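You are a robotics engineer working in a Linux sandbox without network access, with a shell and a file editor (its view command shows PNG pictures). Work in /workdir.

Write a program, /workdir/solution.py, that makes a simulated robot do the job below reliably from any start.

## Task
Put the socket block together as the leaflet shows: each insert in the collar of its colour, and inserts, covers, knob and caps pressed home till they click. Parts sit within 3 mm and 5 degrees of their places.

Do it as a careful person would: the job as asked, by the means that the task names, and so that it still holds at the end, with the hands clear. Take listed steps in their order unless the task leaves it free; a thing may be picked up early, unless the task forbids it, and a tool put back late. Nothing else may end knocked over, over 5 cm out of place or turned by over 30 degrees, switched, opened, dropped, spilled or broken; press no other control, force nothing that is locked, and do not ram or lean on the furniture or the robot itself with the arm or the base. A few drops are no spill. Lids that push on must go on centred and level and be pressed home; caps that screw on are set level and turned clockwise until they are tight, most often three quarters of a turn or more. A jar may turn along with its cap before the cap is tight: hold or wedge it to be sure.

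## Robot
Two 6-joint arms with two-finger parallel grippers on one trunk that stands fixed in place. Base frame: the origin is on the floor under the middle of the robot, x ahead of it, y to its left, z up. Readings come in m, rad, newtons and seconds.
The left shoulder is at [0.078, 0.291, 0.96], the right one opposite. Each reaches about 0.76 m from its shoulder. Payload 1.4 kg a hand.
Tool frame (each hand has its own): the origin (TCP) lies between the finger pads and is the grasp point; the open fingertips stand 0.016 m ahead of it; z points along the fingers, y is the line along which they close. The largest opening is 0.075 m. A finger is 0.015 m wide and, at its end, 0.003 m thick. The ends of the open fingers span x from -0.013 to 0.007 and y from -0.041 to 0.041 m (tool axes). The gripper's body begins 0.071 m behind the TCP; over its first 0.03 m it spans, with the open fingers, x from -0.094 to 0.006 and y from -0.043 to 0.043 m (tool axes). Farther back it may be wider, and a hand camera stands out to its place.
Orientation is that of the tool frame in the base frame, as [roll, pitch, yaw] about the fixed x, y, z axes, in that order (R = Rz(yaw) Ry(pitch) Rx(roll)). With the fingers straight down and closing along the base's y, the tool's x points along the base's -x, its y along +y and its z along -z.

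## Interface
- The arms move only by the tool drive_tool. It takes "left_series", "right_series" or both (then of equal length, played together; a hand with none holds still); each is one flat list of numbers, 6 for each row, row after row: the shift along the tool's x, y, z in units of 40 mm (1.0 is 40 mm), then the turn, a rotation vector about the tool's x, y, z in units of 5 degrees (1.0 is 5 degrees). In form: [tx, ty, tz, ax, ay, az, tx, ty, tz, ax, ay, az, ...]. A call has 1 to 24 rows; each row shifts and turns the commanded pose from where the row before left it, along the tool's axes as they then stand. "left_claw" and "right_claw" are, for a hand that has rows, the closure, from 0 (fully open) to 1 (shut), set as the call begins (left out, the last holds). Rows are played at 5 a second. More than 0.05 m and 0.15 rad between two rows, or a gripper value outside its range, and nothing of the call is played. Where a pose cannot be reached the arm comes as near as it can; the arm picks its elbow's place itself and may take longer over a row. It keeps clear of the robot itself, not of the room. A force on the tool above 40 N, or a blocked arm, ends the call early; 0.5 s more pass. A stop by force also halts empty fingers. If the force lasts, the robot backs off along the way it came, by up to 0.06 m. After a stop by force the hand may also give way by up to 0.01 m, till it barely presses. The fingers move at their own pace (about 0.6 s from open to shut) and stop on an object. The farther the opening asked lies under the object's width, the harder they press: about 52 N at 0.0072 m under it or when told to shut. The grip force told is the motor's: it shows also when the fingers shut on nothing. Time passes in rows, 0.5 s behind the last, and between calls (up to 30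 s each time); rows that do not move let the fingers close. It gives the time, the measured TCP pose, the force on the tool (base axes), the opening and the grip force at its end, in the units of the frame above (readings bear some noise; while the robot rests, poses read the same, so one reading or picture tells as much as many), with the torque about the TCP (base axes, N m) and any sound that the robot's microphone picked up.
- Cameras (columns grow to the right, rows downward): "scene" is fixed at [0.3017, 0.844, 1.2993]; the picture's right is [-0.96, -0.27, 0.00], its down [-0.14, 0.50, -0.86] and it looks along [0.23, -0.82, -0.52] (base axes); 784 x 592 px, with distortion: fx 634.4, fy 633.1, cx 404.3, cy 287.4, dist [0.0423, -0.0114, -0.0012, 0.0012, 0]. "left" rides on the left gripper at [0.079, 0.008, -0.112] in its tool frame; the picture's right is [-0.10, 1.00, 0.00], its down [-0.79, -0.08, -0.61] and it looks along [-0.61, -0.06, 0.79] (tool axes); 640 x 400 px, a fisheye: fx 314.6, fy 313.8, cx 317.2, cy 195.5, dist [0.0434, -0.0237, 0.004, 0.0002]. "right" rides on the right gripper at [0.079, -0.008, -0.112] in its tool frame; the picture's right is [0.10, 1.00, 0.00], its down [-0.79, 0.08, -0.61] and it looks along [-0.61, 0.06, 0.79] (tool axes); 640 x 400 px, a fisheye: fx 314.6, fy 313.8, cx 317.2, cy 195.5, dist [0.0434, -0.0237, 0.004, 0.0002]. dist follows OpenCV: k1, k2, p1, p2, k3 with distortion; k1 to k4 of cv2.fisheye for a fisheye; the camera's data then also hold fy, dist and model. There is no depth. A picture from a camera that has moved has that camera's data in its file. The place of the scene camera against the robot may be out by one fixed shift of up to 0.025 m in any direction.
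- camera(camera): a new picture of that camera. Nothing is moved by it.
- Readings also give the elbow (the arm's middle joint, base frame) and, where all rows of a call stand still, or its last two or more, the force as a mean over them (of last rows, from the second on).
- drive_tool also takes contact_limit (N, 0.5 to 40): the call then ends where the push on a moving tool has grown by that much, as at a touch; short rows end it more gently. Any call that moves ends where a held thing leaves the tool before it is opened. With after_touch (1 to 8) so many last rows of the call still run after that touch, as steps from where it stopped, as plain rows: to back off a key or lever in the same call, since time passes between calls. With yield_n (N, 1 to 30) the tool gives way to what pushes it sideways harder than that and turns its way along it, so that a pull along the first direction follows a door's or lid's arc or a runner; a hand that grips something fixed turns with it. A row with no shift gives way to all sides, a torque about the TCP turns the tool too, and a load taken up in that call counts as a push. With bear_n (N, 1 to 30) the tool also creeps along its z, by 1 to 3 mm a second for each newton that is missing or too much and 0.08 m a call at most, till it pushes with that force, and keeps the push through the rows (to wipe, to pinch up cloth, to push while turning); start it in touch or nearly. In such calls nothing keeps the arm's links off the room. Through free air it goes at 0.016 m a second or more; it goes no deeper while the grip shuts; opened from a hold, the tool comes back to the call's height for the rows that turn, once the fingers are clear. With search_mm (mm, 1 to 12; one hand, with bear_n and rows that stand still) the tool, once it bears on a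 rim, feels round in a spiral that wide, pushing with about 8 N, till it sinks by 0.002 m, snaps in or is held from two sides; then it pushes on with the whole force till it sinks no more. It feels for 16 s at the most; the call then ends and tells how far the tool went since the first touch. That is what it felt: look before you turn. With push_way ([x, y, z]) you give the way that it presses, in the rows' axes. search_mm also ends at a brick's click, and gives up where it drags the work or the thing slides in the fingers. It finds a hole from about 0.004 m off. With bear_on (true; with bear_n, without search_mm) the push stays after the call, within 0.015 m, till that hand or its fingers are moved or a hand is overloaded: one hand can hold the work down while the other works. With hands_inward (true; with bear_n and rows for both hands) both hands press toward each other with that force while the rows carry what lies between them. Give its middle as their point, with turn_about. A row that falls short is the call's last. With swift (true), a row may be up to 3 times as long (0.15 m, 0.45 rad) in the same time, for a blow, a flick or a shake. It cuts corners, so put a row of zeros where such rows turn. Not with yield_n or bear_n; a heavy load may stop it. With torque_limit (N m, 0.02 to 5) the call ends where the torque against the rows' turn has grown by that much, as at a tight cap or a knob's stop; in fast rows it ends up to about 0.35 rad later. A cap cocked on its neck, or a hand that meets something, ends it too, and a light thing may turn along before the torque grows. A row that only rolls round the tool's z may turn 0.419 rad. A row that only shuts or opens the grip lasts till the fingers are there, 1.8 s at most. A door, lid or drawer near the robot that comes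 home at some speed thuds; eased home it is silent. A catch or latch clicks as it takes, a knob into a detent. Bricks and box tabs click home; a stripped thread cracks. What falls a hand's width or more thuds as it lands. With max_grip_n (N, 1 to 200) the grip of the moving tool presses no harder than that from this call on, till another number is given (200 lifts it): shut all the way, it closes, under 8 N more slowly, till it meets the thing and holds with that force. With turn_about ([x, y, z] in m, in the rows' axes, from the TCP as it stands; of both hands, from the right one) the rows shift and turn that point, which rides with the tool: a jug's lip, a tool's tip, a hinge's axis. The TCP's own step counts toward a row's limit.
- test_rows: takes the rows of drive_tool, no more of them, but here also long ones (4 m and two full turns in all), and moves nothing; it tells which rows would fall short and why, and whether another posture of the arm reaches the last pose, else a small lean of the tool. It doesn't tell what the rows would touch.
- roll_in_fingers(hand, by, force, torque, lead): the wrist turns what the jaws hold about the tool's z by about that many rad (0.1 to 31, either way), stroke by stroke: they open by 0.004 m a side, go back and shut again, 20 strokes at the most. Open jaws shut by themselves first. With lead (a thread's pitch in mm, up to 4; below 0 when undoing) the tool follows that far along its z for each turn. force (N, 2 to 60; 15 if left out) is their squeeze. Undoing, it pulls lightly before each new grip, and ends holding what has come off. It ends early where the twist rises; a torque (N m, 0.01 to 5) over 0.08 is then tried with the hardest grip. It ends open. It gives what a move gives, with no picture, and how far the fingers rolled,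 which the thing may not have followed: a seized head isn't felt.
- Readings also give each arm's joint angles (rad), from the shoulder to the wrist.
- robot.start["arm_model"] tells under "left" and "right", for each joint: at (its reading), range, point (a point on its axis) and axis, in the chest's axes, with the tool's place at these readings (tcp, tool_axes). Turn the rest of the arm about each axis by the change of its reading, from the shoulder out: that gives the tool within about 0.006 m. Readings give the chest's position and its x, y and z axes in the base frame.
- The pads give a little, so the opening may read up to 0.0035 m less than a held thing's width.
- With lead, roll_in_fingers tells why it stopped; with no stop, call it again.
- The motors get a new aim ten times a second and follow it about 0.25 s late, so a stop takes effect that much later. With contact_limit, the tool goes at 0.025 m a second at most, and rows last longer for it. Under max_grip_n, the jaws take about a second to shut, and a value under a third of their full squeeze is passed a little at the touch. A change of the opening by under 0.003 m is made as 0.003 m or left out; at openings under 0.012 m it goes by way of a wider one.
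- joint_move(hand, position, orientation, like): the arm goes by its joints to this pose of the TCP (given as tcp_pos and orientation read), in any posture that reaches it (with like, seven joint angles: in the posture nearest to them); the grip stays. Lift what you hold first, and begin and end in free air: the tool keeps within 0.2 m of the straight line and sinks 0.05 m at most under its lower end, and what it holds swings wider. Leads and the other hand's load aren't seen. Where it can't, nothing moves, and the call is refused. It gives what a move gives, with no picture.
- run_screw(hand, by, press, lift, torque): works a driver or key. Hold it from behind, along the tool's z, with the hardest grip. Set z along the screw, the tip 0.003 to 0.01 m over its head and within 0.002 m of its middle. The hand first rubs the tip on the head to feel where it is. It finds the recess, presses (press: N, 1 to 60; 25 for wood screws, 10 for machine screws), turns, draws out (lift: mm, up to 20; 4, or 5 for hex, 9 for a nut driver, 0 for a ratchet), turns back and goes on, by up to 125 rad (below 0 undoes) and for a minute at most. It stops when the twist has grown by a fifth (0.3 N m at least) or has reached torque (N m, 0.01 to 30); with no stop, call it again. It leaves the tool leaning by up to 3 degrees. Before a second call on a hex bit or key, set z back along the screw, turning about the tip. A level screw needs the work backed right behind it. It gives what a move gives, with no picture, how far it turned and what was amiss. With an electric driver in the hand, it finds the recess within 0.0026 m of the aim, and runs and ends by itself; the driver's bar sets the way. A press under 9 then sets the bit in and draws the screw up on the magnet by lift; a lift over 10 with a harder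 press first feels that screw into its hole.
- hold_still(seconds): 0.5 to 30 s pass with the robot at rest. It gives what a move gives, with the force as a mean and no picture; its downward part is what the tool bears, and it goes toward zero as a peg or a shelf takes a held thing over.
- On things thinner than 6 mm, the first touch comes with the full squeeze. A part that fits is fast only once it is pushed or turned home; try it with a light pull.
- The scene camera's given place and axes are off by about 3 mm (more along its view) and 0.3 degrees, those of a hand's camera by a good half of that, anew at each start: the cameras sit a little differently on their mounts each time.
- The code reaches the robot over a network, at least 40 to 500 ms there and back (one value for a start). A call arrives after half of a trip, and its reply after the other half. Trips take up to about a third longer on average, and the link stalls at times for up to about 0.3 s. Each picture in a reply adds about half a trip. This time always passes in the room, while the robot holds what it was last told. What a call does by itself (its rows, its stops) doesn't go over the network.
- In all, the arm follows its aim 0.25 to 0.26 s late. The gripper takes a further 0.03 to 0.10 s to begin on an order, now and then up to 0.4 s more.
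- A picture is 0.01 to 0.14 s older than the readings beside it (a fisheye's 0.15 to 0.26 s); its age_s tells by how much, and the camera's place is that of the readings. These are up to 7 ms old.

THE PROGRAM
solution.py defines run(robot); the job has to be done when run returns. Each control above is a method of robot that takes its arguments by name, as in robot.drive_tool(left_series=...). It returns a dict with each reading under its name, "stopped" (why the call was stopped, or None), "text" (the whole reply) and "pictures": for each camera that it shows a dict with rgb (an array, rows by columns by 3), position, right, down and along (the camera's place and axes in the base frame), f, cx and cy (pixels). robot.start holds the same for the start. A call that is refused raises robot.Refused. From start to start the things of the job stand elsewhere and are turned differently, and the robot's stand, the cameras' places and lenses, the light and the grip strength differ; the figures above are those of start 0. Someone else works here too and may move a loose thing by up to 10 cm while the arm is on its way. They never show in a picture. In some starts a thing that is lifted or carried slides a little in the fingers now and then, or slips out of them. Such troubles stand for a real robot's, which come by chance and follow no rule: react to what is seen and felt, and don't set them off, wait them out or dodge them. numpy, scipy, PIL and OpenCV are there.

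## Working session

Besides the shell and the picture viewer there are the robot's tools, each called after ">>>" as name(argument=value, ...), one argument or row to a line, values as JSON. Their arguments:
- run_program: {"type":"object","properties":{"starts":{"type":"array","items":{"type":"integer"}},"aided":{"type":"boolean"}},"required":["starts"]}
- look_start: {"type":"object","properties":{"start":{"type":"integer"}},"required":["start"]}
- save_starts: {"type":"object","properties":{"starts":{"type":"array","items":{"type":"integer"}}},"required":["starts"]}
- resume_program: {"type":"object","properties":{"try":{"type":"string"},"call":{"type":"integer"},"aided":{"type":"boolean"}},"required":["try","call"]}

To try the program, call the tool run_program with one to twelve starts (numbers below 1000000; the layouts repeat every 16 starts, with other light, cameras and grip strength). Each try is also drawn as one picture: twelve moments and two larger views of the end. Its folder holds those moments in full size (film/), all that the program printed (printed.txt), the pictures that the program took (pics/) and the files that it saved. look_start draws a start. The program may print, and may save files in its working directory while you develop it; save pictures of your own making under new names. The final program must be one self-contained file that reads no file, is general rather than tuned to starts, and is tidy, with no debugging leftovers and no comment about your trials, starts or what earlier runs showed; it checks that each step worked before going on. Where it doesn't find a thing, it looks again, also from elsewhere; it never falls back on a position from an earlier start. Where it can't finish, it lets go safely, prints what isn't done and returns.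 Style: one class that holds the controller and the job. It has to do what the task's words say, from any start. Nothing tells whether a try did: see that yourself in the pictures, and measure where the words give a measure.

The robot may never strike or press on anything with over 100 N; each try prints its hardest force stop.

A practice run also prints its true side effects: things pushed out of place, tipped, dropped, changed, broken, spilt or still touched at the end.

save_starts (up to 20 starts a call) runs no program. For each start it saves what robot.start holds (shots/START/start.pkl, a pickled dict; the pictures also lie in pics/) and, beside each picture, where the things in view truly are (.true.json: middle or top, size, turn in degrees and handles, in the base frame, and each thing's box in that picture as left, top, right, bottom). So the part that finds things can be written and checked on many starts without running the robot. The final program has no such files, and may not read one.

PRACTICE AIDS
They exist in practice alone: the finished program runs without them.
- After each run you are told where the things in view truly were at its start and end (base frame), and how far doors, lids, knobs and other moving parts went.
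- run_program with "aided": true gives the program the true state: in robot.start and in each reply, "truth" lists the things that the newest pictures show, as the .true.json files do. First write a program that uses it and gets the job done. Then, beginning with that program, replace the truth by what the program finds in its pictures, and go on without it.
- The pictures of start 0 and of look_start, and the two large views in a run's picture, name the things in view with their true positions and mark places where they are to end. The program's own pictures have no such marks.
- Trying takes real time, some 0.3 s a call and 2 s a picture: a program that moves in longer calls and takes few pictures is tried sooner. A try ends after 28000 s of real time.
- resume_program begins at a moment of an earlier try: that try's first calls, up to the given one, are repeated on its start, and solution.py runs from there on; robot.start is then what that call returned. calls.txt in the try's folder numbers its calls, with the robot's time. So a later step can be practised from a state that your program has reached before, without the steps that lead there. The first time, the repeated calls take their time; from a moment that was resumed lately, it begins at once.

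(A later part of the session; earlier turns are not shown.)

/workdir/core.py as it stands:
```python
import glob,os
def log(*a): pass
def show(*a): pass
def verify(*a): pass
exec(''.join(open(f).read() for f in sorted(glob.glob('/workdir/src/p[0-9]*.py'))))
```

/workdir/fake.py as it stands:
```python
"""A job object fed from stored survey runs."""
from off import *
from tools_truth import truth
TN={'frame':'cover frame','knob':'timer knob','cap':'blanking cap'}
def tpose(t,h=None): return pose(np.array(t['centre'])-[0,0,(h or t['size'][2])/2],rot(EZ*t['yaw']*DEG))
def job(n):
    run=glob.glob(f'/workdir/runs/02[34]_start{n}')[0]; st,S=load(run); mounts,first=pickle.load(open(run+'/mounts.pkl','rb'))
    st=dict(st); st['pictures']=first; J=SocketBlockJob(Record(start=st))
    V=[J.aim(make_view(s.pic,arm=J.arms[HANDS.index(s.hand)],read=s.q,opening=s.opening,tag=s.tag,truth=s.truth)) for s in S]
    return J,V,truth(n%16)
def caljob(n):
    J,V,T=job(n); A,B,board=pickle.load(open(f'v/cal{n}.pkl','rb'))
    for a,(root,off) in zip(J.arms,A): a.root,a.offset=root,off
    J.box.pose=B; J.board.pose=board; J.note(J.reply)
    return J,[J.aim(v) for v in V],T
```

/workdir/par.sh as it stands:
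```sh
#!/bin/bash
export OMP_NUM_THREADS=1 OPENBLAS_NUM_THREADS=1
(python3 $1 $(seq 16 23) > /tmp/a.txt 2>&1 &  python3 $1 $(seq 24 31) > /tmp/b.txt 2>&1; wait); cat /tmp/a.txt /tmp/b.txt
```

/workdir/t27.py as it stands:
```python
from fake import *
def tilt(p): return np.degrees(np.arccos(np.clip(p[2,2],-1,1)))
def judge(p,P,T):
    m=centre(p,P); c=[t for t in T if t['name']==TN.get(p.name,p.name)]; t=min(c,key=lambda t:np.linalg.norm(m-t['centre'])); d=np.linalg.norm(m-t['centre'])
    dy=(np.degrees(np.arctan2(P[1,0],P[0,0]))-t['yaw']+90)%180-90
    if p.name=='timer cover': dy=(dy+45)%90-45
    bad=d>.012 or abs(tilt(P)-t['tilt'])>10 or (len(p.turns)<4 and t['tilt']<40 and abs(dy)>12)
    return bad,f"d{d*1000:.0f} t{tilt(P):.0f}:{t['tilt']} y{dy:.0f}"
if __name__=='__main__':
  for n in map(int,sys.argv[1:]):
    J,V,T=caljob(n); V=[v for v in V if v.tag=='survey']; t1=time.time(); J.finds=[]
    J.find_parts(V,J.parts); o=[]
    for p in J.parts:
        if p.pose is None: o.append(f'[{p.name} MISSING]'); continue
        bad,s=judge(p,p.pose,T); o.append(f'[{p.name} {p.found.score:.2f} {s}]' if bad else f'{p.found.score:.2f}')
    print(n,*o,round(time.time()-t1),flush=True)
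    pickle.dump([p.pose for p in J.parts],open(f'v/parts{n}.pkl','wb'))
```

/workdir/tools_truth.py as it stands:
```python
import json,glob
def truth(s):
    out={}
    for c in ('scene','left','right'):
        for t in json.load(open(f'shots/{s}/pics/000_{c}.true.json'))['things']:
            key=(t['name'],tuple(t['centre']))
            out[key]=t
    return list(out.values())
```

```bash
cd /workdir && cat src/p70_work.py
```

```text
    # ------------------------------------------------------------ planning

    def crates(self, skip=None):
        """All that stands on the table, as obstacles."""
        out = [crate(thing.pose, (low + high) / 2, (high - low) / 2)
               for thing, count in ((self.board, None), (self.box, 2)) for low, high in thing.shape.extents[:count]]
        for part in self.parts:
            if part.done:
                proud = part.shape.points[part.shape.points[:, 2] + part.seat[2, 3] > COLLAR_TOP * MM]
                half = np.r_[proud.max(0)[:2], part.press[0] / 2]
                out.append(crate(self.box.pose @ part.seat, half[2] * EZ, half))
            elif part.pose is not None and part is not skip:
                out.append(crate(part.pose, part.shape.middle, part.shape.half))
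        return out

    def free_seats(self, part):
        return [seat for seat in part.seats if not any(other.done and np.allclose(other.seat, seat) for other in self.parts)]

    def seat_of(self, part, p, leeway=0.0):
        """The seat that a part at this pose is well into, if any."""
        for seat in self.free_seats(part):
            off = inv(self.box.pose @ seat) @ p
            square = part.round or abs(off[0, 0]) > np.cos(6 * DEG)
            log('   seat off', off[:3, 3] * 1000, np.degrees(rotvec(off))) if np.linalg.norm(off[:3, 3]) < 0.05 else 0  #D
            if (square and off[2, 2] > np.cos(part.joint.askew) and np.linalg.norm(off[:2, 3]) < (7 if part.round else 3.5) * MM
                    and -5 * MM < off[2, 3] < part.joint.entry - 0.5 * part.joint.depth + leeway):
                return seat
        return None

    def staging_poses(self, part):
        """Ways to lay a part on bare spots of the board, where it can be taken anew."""
        local = np.stack(np.meshgrid(np.arange(-0.24, 0.25, 0.01), np.arange(-0.13, 0.14, 0.01), [BOARD_THICK]), -1).reshape(-1, 3)
        spots, radius = carry(self.board.pose, local), np.linalg.norm(part.shape.half[:2])
        room = np.min([outside(spots + 0.008 * EZ, other) for other in self.crates(part)[1:]], axis=0) - radius
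        room = np.minimum(room, 2 * ((self.board.shape.half - np.abs(local))[:, :2].min(1) - radius))
        chosen = set()
        for wish in ((0.38, 0), (0.34, 0.1), (0.34, -0.1), (0.44, 0.2), (0.44, -0.2), (0.38, -0.32)):
            k = np.argmax(np.minimum(room, 0.035) - 0.12 * np.linalg.norm(spots[:, :2] - wish, axis=1))
            chosen |= {k} if room[k] > 3 * MM else set()
        poses = [resting(part.shape, spin(EZ, yaw) @ rest, spots[k]) for k in chosen for rest in part.rests
                 for yaw in range(0, 1 if part.round and rest[2, 2] ** 2 > 0.5 else 180, 30)]
        return poses + [part.taken_from] * (not poses and part.taken_from is not None)

    def prospects(self, part, staged):
        """Where a part may be carried: for each goal its seat (if it is one), the pose, and the cost of going on from
        there; and for each arm and grip the least cost of getting the part into a seat."""
        crates, seats = self.crates(part), self.free_seats(part)
        goals = [self.box.pose @ seat @ pose((0, 0, part.joint.entry - part.joint.depth)) for seat in seats]
        direct = ahead = grip_costs(self.arms, part, goals, crates, part.joint.spare, part.grips.fitting)[0].min(0)
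        stages, onward = self.staging_poses(part) if staged else [], []
        if stages:
            put = grip_costs(self.arms, part, stages, crates, 0.016)[0]
            for _ in range(3):
                onward = (put + ahead).min(1) + 1
                ahead = np.minimum(direct, (put + onward[:, None]).min(0))
        return list(zip(seats + [None] * len(stages), goals + stages, np.r_[np.zeros(len(seats)), onward])), ahead

    def choose_grip(self, part):
        """The arm and grip that begin the best way to a seat, be it straight there or by laying the part down between."""
        take, turns = grip_costs(self.arms, part, [part.pose], self.crates(part), 0.016)
        for staged in (False, True):
            costs = take[0] + self.prospects(part, staged)[1]
            if costs.min() < 1.8:
                break
        way = costs.argmin()
        log('plan', part.name, round(take.min(), 2), round(take[0, way], 2), round(costs[way], 2))  #D
        if np.isinf(costs[way]):
            raise RuntimeError("no grip takes it to its place")
        a, g = divmod(way, len(part.grips.tool))
        return self.arms[a], part.turns[turns[0, way]] @ part.grips.tool[g], part.grips.width[g], part.grips.fitting[g]

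    def choose_goal(self, arm, part):
        """The seat, or else the place to lay it down, that is best for a part as it is held."""
        for staged in (False, True):
            seats, goals, onward = zip(*self.prospects(part, staged)[0])
            tools = (np.array(goals)[:, None] @ inv_each(arm.hold @ part.turns)).reshape(-1, 4, 4)
            costs = np.zeros((len(goals), len(part.turns))) + np.minimum(onward, 50)[:, None]
            for spare, which in ((part.joint.spare, [seat is not None for seat in seats]), (0.016, [seat is None for seat in seats])):
                rows = np.repeat(which, len(part.turns))
                costs.ravel()[rows] += hand_costs(arm, tools[rows], arm.width + spare, self.crates(part), 2 * MM)
            costs[[seat is not None and not arm.fitting for seat in seats]] = np.inf
            if costs.min() < 1.6:
                break
        k, turn = np.unravel_index(costs.argmin(), costs.shape)
        log('   goal', 'stage' if seats[k] is None else 'seat', round(costs.min(), 2), goals[k][:3, 3] * 1000)  #D
        if np.isinf(costs.min()):
            return None, part.taken_from
        arm.hold = arm.hold @ part.turns[turn]
        return seats[k], goals[k]

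    # ------------------------------------------------------------ taking and laying down

    def pick(self, part):
        arm, take, width, fitting = self.choose_grip(part)
        opening, up = min(width + 0.018, FULL_OPENING), way_up(part.pose @ take)
        log('   arm', arm.name, 'width', width, 'lean', round(np.degrees(np.arccos(-(part.pose @ take)[2, 2]))), 'fitting', fitting)  #D
        self.travel(arm, moved(part.pose @ take, 0.04 * up), opening)
        self.see_part(self.look(arm), part, 1.2)
        self.land(arm, moved(part.pose @ take, 0.018 * up))
        self.see_part(self.look(arm), part, 0.4)
        sag = arm.sag
        for slack in (1, 1.2, 1.4, 1.7, 2, 2.5, 3):
            miss = self.land(arm, part.pose @ take, up)
            log('   land', miss * 1000)  #D
            if np.linalg.norm(miss / [2, 2, 1.2]) < slack * MM:
                break
            if slack == 3 or miss[2] < -7 * MM:
                arm.sag, arm.blocked = sag, arm.blocked + [part.pose @ take]
                self.rise(arm, 0.04 * up)
                raise RuntimeError("the fingers do not get round it")
        self.play(arm, [], opening=0, rest=4)
        log('   closed', round(arm.opening * 1000, 1), width * 1000)  #D
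        if not -5.5 * MM < arm.opening - width < 2 * MM:
            self.play(arm, [], opening=opening, rest=3)
            self.rise(arm, 0.04 * up)
            raise RuntimeError("the fingers missed it")
        arm.part, arm.hold, arm.width, arm.fitting = part, inv(take), width, fitting
        part.taken_from, part.pose = part.pose, None
        self.rise(arm, 0.045 * EZ)
        arm.fitting &= self.see_held(self.look(arm))

    def release(self, arm, spare):
        self.ease(arm, arm.q + arm.sag, 2)
        part, arm.part = arm.part, None
        part.pose = arm.tool @ arm.hold
        self.play(arm, [], opening=arm.width + spare, rest=3)
        self.rise(arm, 0.035 * way_up(arm.tool))

    def lay_down(self, arm, goal):
        """Lowers the held part till it is borne, and lets go."""
        self.travel(arm, moved(goal @ inv(arm.hold), 0.025 * EZ))
        self.see_held(self.look(arm))
        for depth in np.arange(0, 0.021, 0.004):
            if self.land(arm, moved(goal @ inv(arm.hold), -depth * EZ), free=False)[2] < -4 * MM:
                break
        self.release(arm, 0.016)

    # ------------------------------------------------------------ fitting

    def work_in(self, arm, part, seat, side):
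        """Sets the part on its rim and wiggles it in. One with a lip dips that in first and slides it against the rim."""
        joint, signs = part.joint, np.array([side, 1])
        mouth = self.box.pose @ seat @ pose((0, 0, joint.entry))
        corner, back = np.r_[signs * joint.lip, 0], np.r_[-signs * joint.offset, 0]
        tilt, dip = np.array([-joint.slope[1], side * joint.slope[0], 0]), -3 * MM * EZ

        def tool_at(turn, shift):
            return mouth @ pose(corner + shift, rot(turn)) @ pose(-corner) @ inv(arm.hold)

        def bearing(tool, down, aside=0):
            return self.bearing(arm, tool, mouth[:3, :3] @ (aside - down * EZ), mouth[:3, 3])

        def tell():  #D
            p = inv(mouth) @ arm.tool @ arm.hold; log('      at', p[:3, 3] * 1000, np.degrees(rotvec(p)))  #D
        self.land(arm, tool_at(tilt, back + dip), mouth[:3, 2], free=False)
        tell()  #D
        self.ease(arm, bearing(tool_at(tilt, back + dip), 2.5), 2)
        if joint.lip.any():
            for turn, down, aside in ((tilt, 3, 2.5), (tilt * EX, 3.5, 2), (0 * tilt, 4, 1.5)):
                self.ease(arm, bearing(tool_at(turn, dip), down, -aside * unit(back)), 4)
        tell()  #D
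        sizes = np.interp(range(34), (0, 4, 26, 33), (0, 0.6, 1, 0))
        self.play(arm, [bearing(mouth @ pose(dip) @ spin(EZ, 2 * size * np.sin(0.4 * np.pi * k)) @ inv(arm.hold), 4,
                                3.5 * size * rot(EZ * side * k * np.pi / 4) @ EX) for k, size in enumerate(sizes)], free=False)
        tell()  #D

    def box_screens(self):
        return placed(self.box.shape.solids, self.box.pose, -0.5 * MM)

    def fit_in(self, arm, part, seat):
        """Sets the held part into its seat, and lets go once the picture shows that it is in."""
        def above(height):
            return self.box.pose @ seat @ pose((0, 0, part.joint.entry + height)) @ inv(arm.hold)

        self.travel(arm, above(0.03))
        view = self.look(arm)
        self.see_held(view)
        self.see_box(view)
        for side in (1, -1, 1, -1)[:2 if len(part.looks) > len(part.turns) else 4]:
            if not np.isfinite(hand_costs(arm, above(-part.joint.depth)[None], arm.opening, self.crates(part), 4 * MM)[0]):
                raise RuntimeError("it has shifted in the fingers")
            self.land(arm, above(0.016))
            view = self.look(arm)
            self.see_held(view)
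            self.see_box(view)
            self.work_in(arm, part, seat, side)
            view = self.look(arm)
            self.see_box(view)
            shows = self.see_held(view, self.box_screens())
            if shows and self.seat_of(part, arm.tool @ arm.hold, part.joint.leeway) is not None or self.clicks > part.clicks:
                part.seat = seat
                return self.release(arm, part.joint.spare + 0.5 * MM)
            if part.round:
                self.gauge(view, self.box.pose @ seat @ pose((0, 0, part.joint.entry)))
            self.rise(arm, 0.025 * EZ)
        if len(part.looks) > len(part.turns):
            arm.hold = arm.hold @ part.looks[1]
        arm.fitting = len(part.looks) > len(part.turns) and part.misses % 3 < 2
        part.misses += 1
        raise RuntimeError("it would not go in")

    def press_home(self, part):
        """Checks that the part sits in its seat, and pushes with the fingertips, harder and harder, till it clicks."""
        (height, opening), seat, part.seat = part.press, part.seat, None
        ways = np.array([seat @ pose((0, 0, height + 3 * MM), hand_turn(heading, lean)) @ pose(-TIP)
                         for heading in (0, 90, 180, 270) for lean in range(10, 61, 5)])
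        costs = np.array([hand_costs(arm, self.box.pose @ ways, opening, self.crates(part)) + 0.3 * arm.parked for arm in self.arms])
        if np.isinf(costs.min()):
            raise RuntimeError("no hand can press it")
        a, k = np.unravel_index(costs.argmin(), costs.shape)
        arm = self.arms[a]
        log('   press', arm.name, k, round(costs.min(), 2))  #D
        self.travel(arm, moved(self.box.pose @ ways[k], 0.03 * EZ), opening)
        if not self.sits_in(self.look(arm), part, seat) and self.clicks == part.clicks:
            raise RuntimeError("it does not sit in its place")
        if part.joint.clicks:
            self.push(arm, part, self.box.pose @ ways[k])
            if self.clicks == part.clicks:
                part.presses += 1
                raise RuntimeError("it did not click")
        part.seat = seat

    def push(self, arm, part, tool):
        up, tip = self.box.pose[:3, 2], carry(tool, TIP[None])[0]
        self.land(arm, moved(tool, 0.004 * up))
        for depth in (0.002, 0.005):
            self.land(arm, moved(tool, -depth * up), free=False)
        def tell(*a): log('      tip', *a, (carry(arm.tool, TIP[None])[0] - tip) @ self.box.pose[:3, :3] * 1000, self.clicks)  #D
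        touch = self.bearing(arm, tool, -4 * up, tip)
        self.ease(arm, touch, 2)
        tell()  #D
        for force in (14, 20, 24, 28, 32, 36):
            push = self.bearing(arm, tool, -force * up, tip)
            played = self.play(arm, [touch + share * (push - touch) for share in (0.3, 0.6, 0.85, 1, 1, 1, 0.6, 0.3, 0)], free=False)
            tell(force)  #D
            if self.clicks > part.clicks or not played:
                break
        self.ease(arm, arm.q + arm.sag, 2)
        self.rise(arm, 0.035 * EZ)

    # ------------------------------------------------------------ the job

    def advance(self, part):
        """Does the next thing that a part needs, from whatever state it is in."""
        holder = next((arm for arm in self.arms if arm.part), None)
        if holder:
            seat, goal = self.choose_goal(holder, part)
            self.lay_down(holder, goal) if seat is None else self.fit_in(holder, part, seat)
        elif part.seat is not None:
            self.press_home(part)
            part.done, part.pose = True, None
            box = make_thing("box", self.box.pieces + shifted(part.pieces, part.seat[:3, 3]), 3)
            box.pose, self.box = self.box.pose, box
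        else:
            self.locate(part)
            if part.seat is None or part.presses % 3 == 2:
                part.seat, part.presses = None, 0
                self.pick(part)

    def put_on(self, part):
        part.clicks, troubles = self.clicks, []
        log('PART', part.name, self.robot.n); self.robot.tag = part.name  #D
        for _ in range(40):
            try:
                self.advance(part)
            except RuntimeError as trouble:
                log('TROUBLE', trouble, self.robot.n)  #D
                troubles.append(trouble)
                if len(troubles) > 12:
                    raise
            checkpoint(self)  #D
            if part.done:
                return
        raise RuntimeError("it does not get to its place")

    def finish(self):
        """Lays down what is still held, and takes the hands away."""
        for arm in self.arms:
            try:
                if arm.part:
                    arm.fitting = False
                    self.lay_down(arm, self.choose_goal(arm, arm.part)[1])
                self.park(arm)
            except (RuntimeError, self.robot.Refused) as trouble:
                print(f"The {arm.name} hand could not be cleared: {trouble}.")

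    def run(self):
        try:
            self.get_bearings()
            checkpoint(self)  #D
            for part in self.parts:
                self.put_on(part)
        except (RuntimeError, LookupError, self.robot.Refused) as trouble:
            print(f"Stopped, as {trouble}. Not put on:", ", ".join(part.name for part in self.parts if not part.done))
        self.finish()
```

```bash
cd /workdir && time ./par.sh t27.py
```

```text
Still running in the background as job /tmp/bash_jobs.1000/0f0d4d2b9595 (pid 6991).
```

```bash
cd /workdir && cat /tmp/a.txt /tmp/b.txt; cat fake.py
```

```text
16 0.56 0.62 0.64 0.53 0.70 0.64 0.35 0.70 0.58 0.42 166
17 0.44 0.65 0.75 0.73 0.72 0.71 0.43 0.81 0.58 0.34 102
18 0.54 0.59 0.64 0.46 0.70 0.60 0.54 0.61 0.57 0.41 92
19 0.48 0.57 0.68 0.58 0.85 0.69 0.40 0.62 0.60 0.57 115
20 0.55 0.63 0.57 0.67 0.83 0.74 0.48 0.70 0.53 0.52 88
24 0.49 0.58 0.68 0.54 0.80 0.68 0.43 0.75 0.64 0.56 101
25 0.45 0.63 0.70 0.73 0.83 0.67 0.47 0.72 0.57 0.54 80
26 0.39 0.61 0.68 0.60 0.84 0.64 0.50 0.57 0.46 0.40 84
27 0.46 0.58 0.64 0.64 0.81 0.56 0.43 0.63 0.63 0.57 93
28 0.57 0.68 0.68 0.66 0.65 0.70 0.45 0.76 0.55 0.53 142
"""A job object fed from stored survey runs."""
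from off import *
from tools_truth import truth
TN={'frame':'cover frame','knob':'timer knob','cap':'blanking cap'}
def tpose(t,h=None): return pose(np.array(t['centre'])-[0,0,(h or t['size'][2])/2],rot(EZ*t['yaw']*DEG))
def job(n):
    run=glob.glob(f'/workdir/runs/02[34]_start{n}')[0]; st,S=load(run); mounts,first=pickle.load(open(run+'/mounts.pkl','rb'))
    st=dict(st); st['pictures']=first; J=SocketBlockJob(Record(start=st))
    V=[J.aim(make_view(s.pic,arm=J.arms[HANDS.index(s.hand)],read=s.q,opening=s.opening,tag=s.tag,truth=s.truth)) for s in S]
    return J,V,truth(n%16)
def caljob(n):
    J,V,T=job(n); A,B,board=pickle.load(open(f'v/cal{n}.pkl','rb'))
    for a,(root,off) in zip(J.arms,A): a.root,a.offset=root,off
    J.box.pose=B; J.board.pose=board; J.note(J.reply)
    return J,[J.aim(v) for v in V],T
```

```bash
cd /workdir && cat /tmp/bash_jobs.1000/0f0d4d2b9595/stdout; time ./par.sh t34.py
```

```text
16 0.56 0.62 0.64 0.53 0.70 0.64 0.35 0.70 0.58 0.42 166
17 0.44 0.65 0.75 0.73 0.72 0.71 0.43 0.81 0.58 0.34 102
18 0.54 0.59 0.64 0.46 0.70 0.60 0.54 0.61 0.57 0.41 92
19 0.48 0.57 0.68 0.58 0.85 0.69 0.40 0.62 0.60 0.57 115
20 0.55 0.63 0.57 0.67 0.83 0.74 0.48 0.70 0.53 0.52 88
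21 0.40 0.61 0.73 0.68 0.81 0.57 0.44 0.63 0.65 0.49 88
22 0.54 0.63 0.68 0.61 0.85 0.61 0.57 0.55 0.64 0.36 83
23 0.51 0.69 0.74 0.62 0.71 0.73 0.61 0.70 0.59 0.44 91
24 0.49 0.58 0.68 0.54 0.80 0.68 0.43 0.75 0.64 0.56 101
25 0.45 0.63 0.70 0.73 0.83 0.67 0.47 0.72 0.57 0.54 80
26 0.39 0.61 0.68 0.60 0.84 0.64 0.50 0.57 0.46 0.40 84
27 0.46 0.58 0.64 0.64 0.81 0.56 0.43 0.63 0.63 0.57 93
28 0.57 0.68 0.68 0.66 0.65 0.70 0.45 0.76 0.55 0.53 142
29 0.36 0.60 0.62 0.57 0.84 0.49 0.47 0.63 0.58 0.49 155
30 0.58 0.64 0.69 0.65 0.88 0.74 0.55 0.71 0.61 0.57 84
31 0.51 0.62 0.72 0.69 0.77 0.53 0.58 0.59 0.45 0.47 121
16 soert(1) l30>30 p35 | swert(1) l31>30 p30 | tiert(16) r15>20 l35>35 p35 | frame(0) l35>35 p30 | sover(1) l30>30 p35 | swver(0) l25>25 p30 | tiver(1) r19>20 l35>35 p35 | knnob(3) r48>50 p40 | cacap(1) l24>25 p30 | cacap(2) r42>40 p40 31
17 soert(90) r35>55 p45 | swert(1) l36>35 p40 | tiert(1) r51>50 p50 | frame(0) l35>35 p45 | sover(2) l41>40 p45 | swver(1) l36>35 p40 | tiver(11) r42>50 p50 | knnob(3) r42>45 p55 | cacap(1) r46>45 p45 | cacap(2) l41>40 p35 6
18 soert(0) r40>40 p40 | swert(2) l42>40 p45 | tiert(1) l5>5 r35>35 p35 | frame(0) l45>45 p40 | sover(22) l8>15 r35>35 p40 | swver(1) l40>40 p45 | tiver(1) r31>30 p35 | knnob(2) r33>35 p35 | cacap(1) r36>35 p30 | cacap(177) r47>40 l50>40 p35 50
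19 soert(89) r19>20 r30>54 p55 | swert(0) l50>44 p55 | tiert(1) r49>44 p55 | frame(1) l56>49 p55 | sover(1) l4>5 r55>49 p60 | swver(2) l50>44 p55 | tiver(1) r49>44 p55 | knnob(3) r47>44 p55 | cacap(1) l44>41 p50 | cacap(2) r56>50 p55 34
20 soert(89) r34>55 p20 | swert(1) l4>5 p10 | tiert(26) l10>35 p25 | frame(0) l10>10 p15 | sover(0) l30>30 p20 | swver(1) l9>10 p10 | tiver(17) l16>30 l25>25 p25 | knnob(3) r22>25 p30 | cacap(179) r49>40 l50>40 p10 | cacap(2) r26>25 p25 45
21 soert(1) l21>20 p20 | swert(1) l11>10 p15 | tiert(1) l35>35 p30 | frame(0) l15>15 p20 | sover(0) l20>20 p20 | swver(13) l24>35 p15 | tiver(20) l26>35 p30 | knnob(3) l23>25 p30 | cacap(3) r33>35 p35 | cacap(1) r36>35 l5>5 p15 19
22 soert(0) r35>35 p40 | swert(0) l25>25 p30 | tiert(0) r30>30 p30 | frame(0) l35>35 p35 | sover(0) l35>35 p40 | swver(2) l32>30 p30 | tiver(1) r19>20 p30 | knnob(38) r6>35 p35 | cacap(2) r31>30 p25 | cacap(3) l17>15 p20 2
23 soert(16) r38>35 p30 | swert(1) l26>25 p25 | tiert(1) r36>35 p35 | frame(0) l25>25 p30 | sover(15) l10>20 p35 | swver(1) l21>20 p25 | tiver(0) r30>30 p35 | knnob(3) r27>30 p35 | cacap(2) l30>30 p20 | cacap(1) r36>35 p25 3
24 soert(23) r41>35 p40 | swert(1) l41>40 p40 | tiert(1) r31>30 p35 | frame(0) l40>40 p40 | sover(0) r40>40 p40 | swver(1) l35>35 p40 | tiver(14) r16>30 p35 | knnob(3) r27>30 p35 | cacap(0) r35>35 p30 | cacap(1) r46>45 p35 2
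25 soert(2) l32>31 p30 | swert(1) l26>26 p30 | tiert(1) l40>41 p40 | frame(1) l25>26 p30 | sover(1) l31>31 p35 | swver(3) l26>26 p30 | tiver(1) r21>20 l35>36 p40 | knnob(3) l34>35 p40 | cacap(1) r46>45 p45 | cacap(3) r42>40 l30>30 p25 31
26 soert(1) l46>45 p45 | swert(0) l30>30 p35 | tiert(2) r42>40 p45 | frame(0) l35>35 p40 | sover(0) l40>40 p45 | swver(2) l42>40 p35 | tiver(0) r40>40 p45 | knnob(2) r38>40 p45 | cacap(3) l12>15 p25 | cacap(2) r47>45 p40 2
27 soert(0) r45>38 p50 | swert(0) r55>48 p55 | tiert(0) r40>33 p45 | frame(0) l55>48 p50 | sover(1) r44>38 p50 | swver(19) l3>20 r50>43 p55 | tiver(0) r45>38 p45 | knnob(1) r44>38 p50 | cacap(8) r43>39 p45 | cacap(5) r5>0 l45>39 p50 34
28 soert(0) r20>20 p25 | swert(1) l16>15 p20 | tiert(0) r15>15 p15 | frame(0) l20>20 p20 | sover(16) l20>35 r20>20 p25 | swver(1) l24>25 p20 | tiver(17) r6>15 p15 | knnob(1) r14>15 p15 | cacap(3) r11>10 p10 | cacap(1) l34>35 p15 30
29 soert(1) r35>35 p40 | swert(1) l31>30 p35 | tiert(28) r2>30 p30 | frame(1) l35>35 p35 | sover(1) r31>30 p40 | swver(1) l41>40 p35 | tiver(1) r26>25 p30 | knnob(3) r22>25 p30 | cacap(4) r12>15 p25 | cacap(90) r1>0 l50>40 p25 25
30 soert(1) r34>35 l25>25 p30 | swert(1) l26>25 p25 | tiert(1) l30>30 p35 | frame(0) l25>25 p30 | sover(0) l25>25 p30 | swver(0) l25>25 p25 | tiver(0) l35>35 p35 | knnob(2) l29>30 p35 | cacap(2) l35>35 p25 | cacap(4) r37>35 p35 15
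31 soert(0) r50>50 p35 | swert(1) l30>30 p30 | tiert(1) l41>40 p45 | frame(1) l30>30 p35 | sover(1) l36>35 p35 | swver(19) l26>25 p30 | tiver(1) r41>40 p45 | knnob(178) r51>40 l50>40 p45 | cacap(177) r43>40 r40>50 l35>55 p30 | cacap(2) r41>40 p40 45
real	3m32.453s
user	5m32.844s
sys	0m16.937s
```

>>> run_program(
  starts=[3,11,1,4],
  aided=true,
)

```text
start 3: the program ran to its end; ended at 1291 s after 467 calls; force stops 0; side effects: none; picture: runs/032_start3/film.png
truly, at the start (base frame, m): wall box middle [0.642, -0.029, 0.777], turned -78.0 degrees; cover frame middle [0.493, 0.247, 0.765], turned 7.0 degrees; switch insert middle [0.48, 0.122, 0.773], turned -83.0 degrees; socket insert middle [0.345, -0.184, 0.76], turned 104.0 degrees; timer insert middle [0.386, -0.086, 0.773], turned 123.0 degrees; switch cover middle [0.395, 0.005, 0.76], turned 49.0 degrees; socket cover middle [0.361, 0.103, 0.762], turned 6.0 degrees; timer cover middle [0.536, -0.338, 0.752], turned 160.0 degrees; timer knob middle [0.438, -0.22, 0.76], turned -163.0 degrees; blanking cap middle [0.466, -0.111, 0.763], turned -8.0 degrees; blanking cap middle [0.487, -0.03, 0.763], turned -120.0 degrees; brown parts board middle [0.505, 0.039, 0.751], turned -83.0 degrees
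truly, at the end (base frame, m): wall box middle [0.643, -0.029, 0.776], turned -78.0 degrees; cover frame middle [0.646, -0.029, 0.801], turned 102.0 degrees; switch insert middle [0.63, 0.041, 0.791], turned -78.0 degrees; switch cover middle [0.632, 0.041, 0.813], turned 102.0 degrees; socket cover middle [0.647, -0.029, 0.815], turned -78.0 degrees; timer cover middle [0.661, -0.098, 0.816], turned 102.0 degrees; timer knob middle [0.662, -0.098, 0.827], turned -177.0 degrees; blanking cap middle [0.671, -0.156, 0.797], turned 1.0 degrees; blanking cap middle [0.619, 0.097, 0.799], turned -165.0 degrees; tart middle [0.616, 0.466, 0.754], turned 90.0 degrees; pizza box left front ear middle [0.581, 0.614, 0.741], turned to -0.0 degrees (shut 90.0, open 0.0)
truly, parts that move: pizza box left front ear turns from 90 (shut) to 0 (open) degrees: -0 at the start, -0 to -0 on the way, -0 at the end

start 11: the program ran to its end; ended at 1248 s after 516 calls; force stops 0; side effects: none; picture: runs/032_start11/film.png
truly, at the start (base frame, m): wall box middle [0.608, -0.078, 0.775], turned -87.0 degrees; cover frame middle [0.481, 0.23, 0.765], turned 0.0 degrees; switch insert middle [0.454, 0.107, 0.773], turned -90.0 degrees; socket insert middle [0.535, 0.13, 0.773], turned -37.0 degrees; timer insert middle [0.477, -0.129, 0.773], turned 30.0 degrees; switch cover middle [0.317, 0.03, 0.757], turned 99.0 degrees; socket cover middle [0.369, 0.138, 0.762], turned 170.0 degrees; timer cover middle [0.438, 0.013, 0.764], turned 89.0 degrees; timer knob middle [0.379, -0.283, 0.748], turned 26.0 degrees; blanking cap middle [0.478, -0.286, 0.751], turned 2.0 degrees; blanking cap middle [0.54, -0.286, 0.751], turned -96.0 degrees; brown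 parts board middle [0.47, 0.022, 0.751], turned -90.0 degrees
truly, at the end (base frame, m): wall box middle [0.613, -0.078, 0.774], turned -88.0 degrees; cover frame middle [0.618, -0.079, 0.799], turned 92.0 degrees; switch cover middle [0.617, -0.007, 0.811], turned 92.0 degrees; socket cover middle [0.62, -0.078, 0.813], turned 92.0 degrees; timer cover middle [0.622, -0.149, 0.814], turned -88.0 degrees; timer knob middle [0.624, -0.149, 0.825], turned 3.0 degrees; blanking cap middle [0.621, -0.207, 0.796], turned -35.0 degrees; blanking cap middle [0.613, 0.05, 0.797], turned -63.0 degrees; tart middle [0.566, 0.433, 0.754], turned 147.0 degrees; tart middle [0.566, 0.516, 0.754], turned 90.0 degrees; pizza box left front ear middle [0.531, 0.664, 0.741], turned to -0.0 degrees (shut 90.0, open 0.0); tart middle [0.65, 0.432, 0.754], turned -99.0 degrees; tart middle [0.65, 0.515, 0.754], turned -156.0 degrees; baking tray middle [0.65, 0.474, 0.744], turned 90.0 degrees
truly, parts that move: pizza box left front ear turns from 90 (shut) to 0 (open) degrees: -0 at the start, -0 to -0 on the way, -0 at the end

start 1: the program ran to its end; ended at 1147 s after 512 calls; force stops 0; side effects: none; picture: runs/032_start1/film.png
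truly, at the start (base frame, m): wall box middle [0.611, 0.056, 0.777], turned -89.0 degrees; cover frame middle [0.545, 0.278, 0.765], turned 1.0 degrees; switch insert middle [0.514, 0.133, 0.773], turned -68.0 degrees; socket insert middle [0.357, -0.03, 0.76], turned -106.0 degrees; timer insert middle [0.465, -0.035, 0.773], turned 115.0 degrees; switch cover middle [0.415, 0.076, 0.76], turned 48.0 degrees; socket cover middle [0.437, 0.158, 0.762], turned -89.0 degrees; timer cover middle [0.439, -0.21, 0.759], turned -135.0 degrees; timer knob middle [0.554, -0.232, 0.748], turned -115.0 degrees; blanking cap middle [0.525, -0.045, 0.763], turned -171.0 degrees; blanking cap middle [0.64, -0.154, 0.763], turned -61.0 degrees; brown parts board middle [0.536, 0.07, 0.751], turned -89.0 degrees
truly, at the end (base frame, m): wall box middle [0.609, 0.056, 0.777], turned -89.0 degrees; cover frame middle [0.609, 0.056, 0.802], turned -89.0 degrees; switch cover middle [0.608, 0.127, 0.814], turned 91.0 degrees; socket cover middle [0.609, 0.056, 0.817], turned -89.0 degrees; timer cover middle [0.61, -0.015, 0.818], turned -89.0 degrees; timer knob middle [0.61, -0.015, 0.829], turned -107.0 degrees; blanking cap middle [0.608, 0.185, 0.801], turned 131.0 degrees; blanking cap middle [0.61, -0.073, 0.8], turned -58.0 degrees; tart middle [0.616, 0.483, 0.754], turned 147.0 degrees; tart middle [0.616, 0.566, 0.754], turned 90.0 degrees

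start 4: the program ran to its end; ended at 717 s after 292 calls; force stops 0; side effects: none; picture: runs/032_start4/film.png
truly, at the start (base frame, m): wall box middle [0.484, 0.095, 0.777], turned -90.0 degrees; cover frame middle [0.422, 0.318, 0.765], turned 0.0 degrees; switch insert middle [0.391, 0.405, 0.761], turned 64.0 degrees; socket insert middle [0.306, -0.187, 0.76], turned 164.0 degrees; timer insert middle [0.257, 0.29, 0.77], turned 12.0 degrees; switch cover middle [0.334, 0.117, 0.76], turned -117.0 degrees; socket cover middle [0.382, 0.215, 0.762], turned -115.0 degrees; timer cover middle [0.259, 0.008, 0.761], turned -70.0 degrees; timer knob middle [0.442, -0.166, 0.748], turned 118.0 degrees; blanking cap middle [0.234, -0.063, 0.751], turned 169.0 degrees; blanking cap middle [0.37, -0.026, 0.763], turned -67.0 degrees; brown parts board middle [0.41, 0.11, 0.751], turned -90.0 degrees; tart middle [0.516, 0.533, 0.754], turned 147.0 degrees
truly, at the end (base frame, m): wall box middle [0.484, 0.095, 0.777], turned -90.0 degrees; cover frame middle [0.484, 0.095, 0.802], turned -90.0 degrees; timer insert middle [0.484, 0.024, 0.793], turned 90.0 degrees; switch cover middle [0.484, 0.166, 0.814], turned -90.0 degrees; socket cover middle [0.484, 0.095, 0.817], turned -90.0 degrees; timer cover middle [0.351, 0.201, 0.764], turned 180.0 degrees; timer knob middle [0.442, -0.166, 0.748], turned 118.0 degrees; blanking cap middle [0.234, -0.063, 0.751], turned 169.0 degrees; blanking cap middle [0.37, -0.026, 0.763], turned -67.0 degrees; tart middle [0.516, 0.533, 0.754], turned 147.0 degrees; tart middle [0.6, 0.532, 0.754], turned -99.0 degrees; baking tray middle [0.6, 0.574, 0.744], turned 90.0 degrees; brown parts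 board middle [0.41, 0.11, 0.751], turned -90.0 degrees
Stopped, as it has shifted in the fingers. Not put on: timer cover, knob, cap, cap
```

```bash
cd /workdir; cat sm.sh pl.sh; ./sm.sh 032
```

```text
#!/bin/bash
# summary of runs: sm.sh 025
for d in /workdir/runs/$1*; do echo "== $(basename $d): $(grep -h 'PART\|TROUBLE\|END\|goal stage\|stopped\|thud\|refind\|out of reach' $d/dev.log | sed 's/^PART \(..\)[a-z]* *\(.\?\)[a-z]* /\1\2@/; s/ *goal stage.*/stage/; s/TROUBLE /!/; s/^ *call //' | cut -c1-70 | tr '\n' ' ') $(cat $d/printed.txt 2>/dev/null)"; done
#!/bin/bash
# pl.sh rundir-prefix from-pattern nlines [drop]
d=$(ls -d /workdir/runs/$1* | head -1)
grep -v "   cp${4:+\\|$4}" $d/dev.log | grep -A$3 -m1 "$2" | cut -c1-130 | sed 's/\[ */[/g; s/\([^ ]\)  */\1 /g; s/^ *//' | awk '/^pic/{printf " #%s",$2; next}{printf "\n%s",$0}'; echo
== 032_start1: soi@28 swi@75 tii@111 fr@148 !it would not go in 194 stage soc@227 swc@263 tic@299 stage !it would not go in 353 stage !it does not sit in its place 388 kn@407    refind box 0.64 [-1.9  0.6 -0.3] !the box was not where it had been 435 ca@447 ca@478 END [] 512 1146.6  
== 032_start11: soi@28 stage stage swi@99 tii@136 fr@171 soc@198 swc@234 !it was not where it had been 239 stage tic@299 !it would not go in 333 stage    refind box 0.75 [ 0.1 -1.0 -0.6] !the box was not where it had been 354 kn@391 ca@423 ca@462 stage END [] 516 1248.0  
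== 032_start3: soi@28 stage swi@124 tii@160    refind box 0.84 [-2.3  7.8 -5.1] !the box was not where it had been 175 fr@200    refind box 0.77 [ 0.5 -8.0  1.7] !the box was not where it had been 216 stage soc@250 284 ['heard: snap', 'stopped in row 10 (right hand): the arm was block swc@287 tic@324    refind box 0.78 [-3.0  7.8 -5.2] !the box was not where it had been 339    refind box 0.71 [-0.9 -3.8  1.2] !the box was not where it had been 358 kn@370 ca@402 ca@434 END [] 467 1290.4  
== 032_start4: soi@28 swi@67 tii@105 fr@141 soc@173 swc@210 tic@246 !it has shifted in the fingers 258 !it has shifted in the fingers 260 !it has shifted in the fingers 262 !it has shifted in the fingers 264 !it has shifted in the fingers 266 !it has shifted in the fingers 268 !it has shifted in the fingers 270 !it has shifted in the fingers 272 !it has shifted in the fingers 274 !it has shifted in the fingers 276 !it has shifted in the fingers 278 !it has shifted in the fingers 280 !it has shifted in the fingers 282 stage END ['timer cover', 'knob', 'cap', 'cap'] 292 716.8  Stopped, as it has shifted in the fingers. Not put on: timer cover, knob, cap, cap
```

```bash
cd /workdir && ./pl.sh 032_start4 "PART timer cover" 45
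```

```text
PART timer cover 246 #248
inspect 0.63 [-1.9 -2.5 -2.2] tilt 17
truth [-1.5 -2.7 -1.3] tilt 17 16 yaw 1
plan timer cover 0.37 0.37 2.56
arm left width 0.056 lean 20 fitting True
see part 0.91 [0.9 0.6 -0.5] 1.3 #250
truth [0.0 -0.5 -0.1] tilt 17 16 yaw -88
see part 0.91 [-0.0 0.2 -0.2] 0.3 #252
truth [-0.0 -0.2 -0.3] tilt 16 16 yaw -88
land [0.5 -0.1 0.2]
closed 55.2 56.0
see held 0.89 [-0.2 -0.1 -1.4] [0.1 0.3 0.0] #256
truth [-0.3 0.8 0.2] tilt 16 15 yaw -88
goal seat 2.18 [483.4 21.7 808.5]
see held 0.83 [-0.2 -0.1 0.1] [0.0 0.0 -0.0] #258
truth [1.1 -1.3 0.0] tilt 1 2 yaw 90
see box 0.78 [1.2 0.6 0.1] [0.1 0.1 0.2] #258
TROUBLE it has shifted in the fingers 258
goal seat 2.2 [485.1 22.3 808.5]
see held 0.83 [-0.0 -0.0 0.1] [0.0 -0.0 -0.0] #260
truth [1.5 -0.2 -0.0] tilt 1 2 yaw 90
see box 0.81 [0.3 0.6 0.5] [0.3 0.0 0.1] #260
TROUBLE it has shifted in the fingers 260
goal seat 2.21 [485.5 22.8 808.8]
see held 0.84 [-0.0 -0.0 0.0] [0.0 0.0 0.0] #262
truth [0.8 -0.2 -0.1] tilt 1 2 yaw 90
see box 0.82 [-0.1 -0.2 -0.0] [0.2 0.0 -0.1] #262
TROUBLE it has shifted in the fingers 262
goal seat 2.21 [485.3 22.7 808.8]
see held 0.84 [-0.0 -0.0 0.0] [0.0 0.0 0.0] #264
truth [0.9 -1.0 -0.3] tilt 1 2 yaw 90
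see box 0.82 [-0.3 -0.1 0.1] [0.1 0.1 -0.0] #264
TROUBLE it has shifted in the fingers 264
goal seat 2.21 [485.0 22.6 808.9]
```

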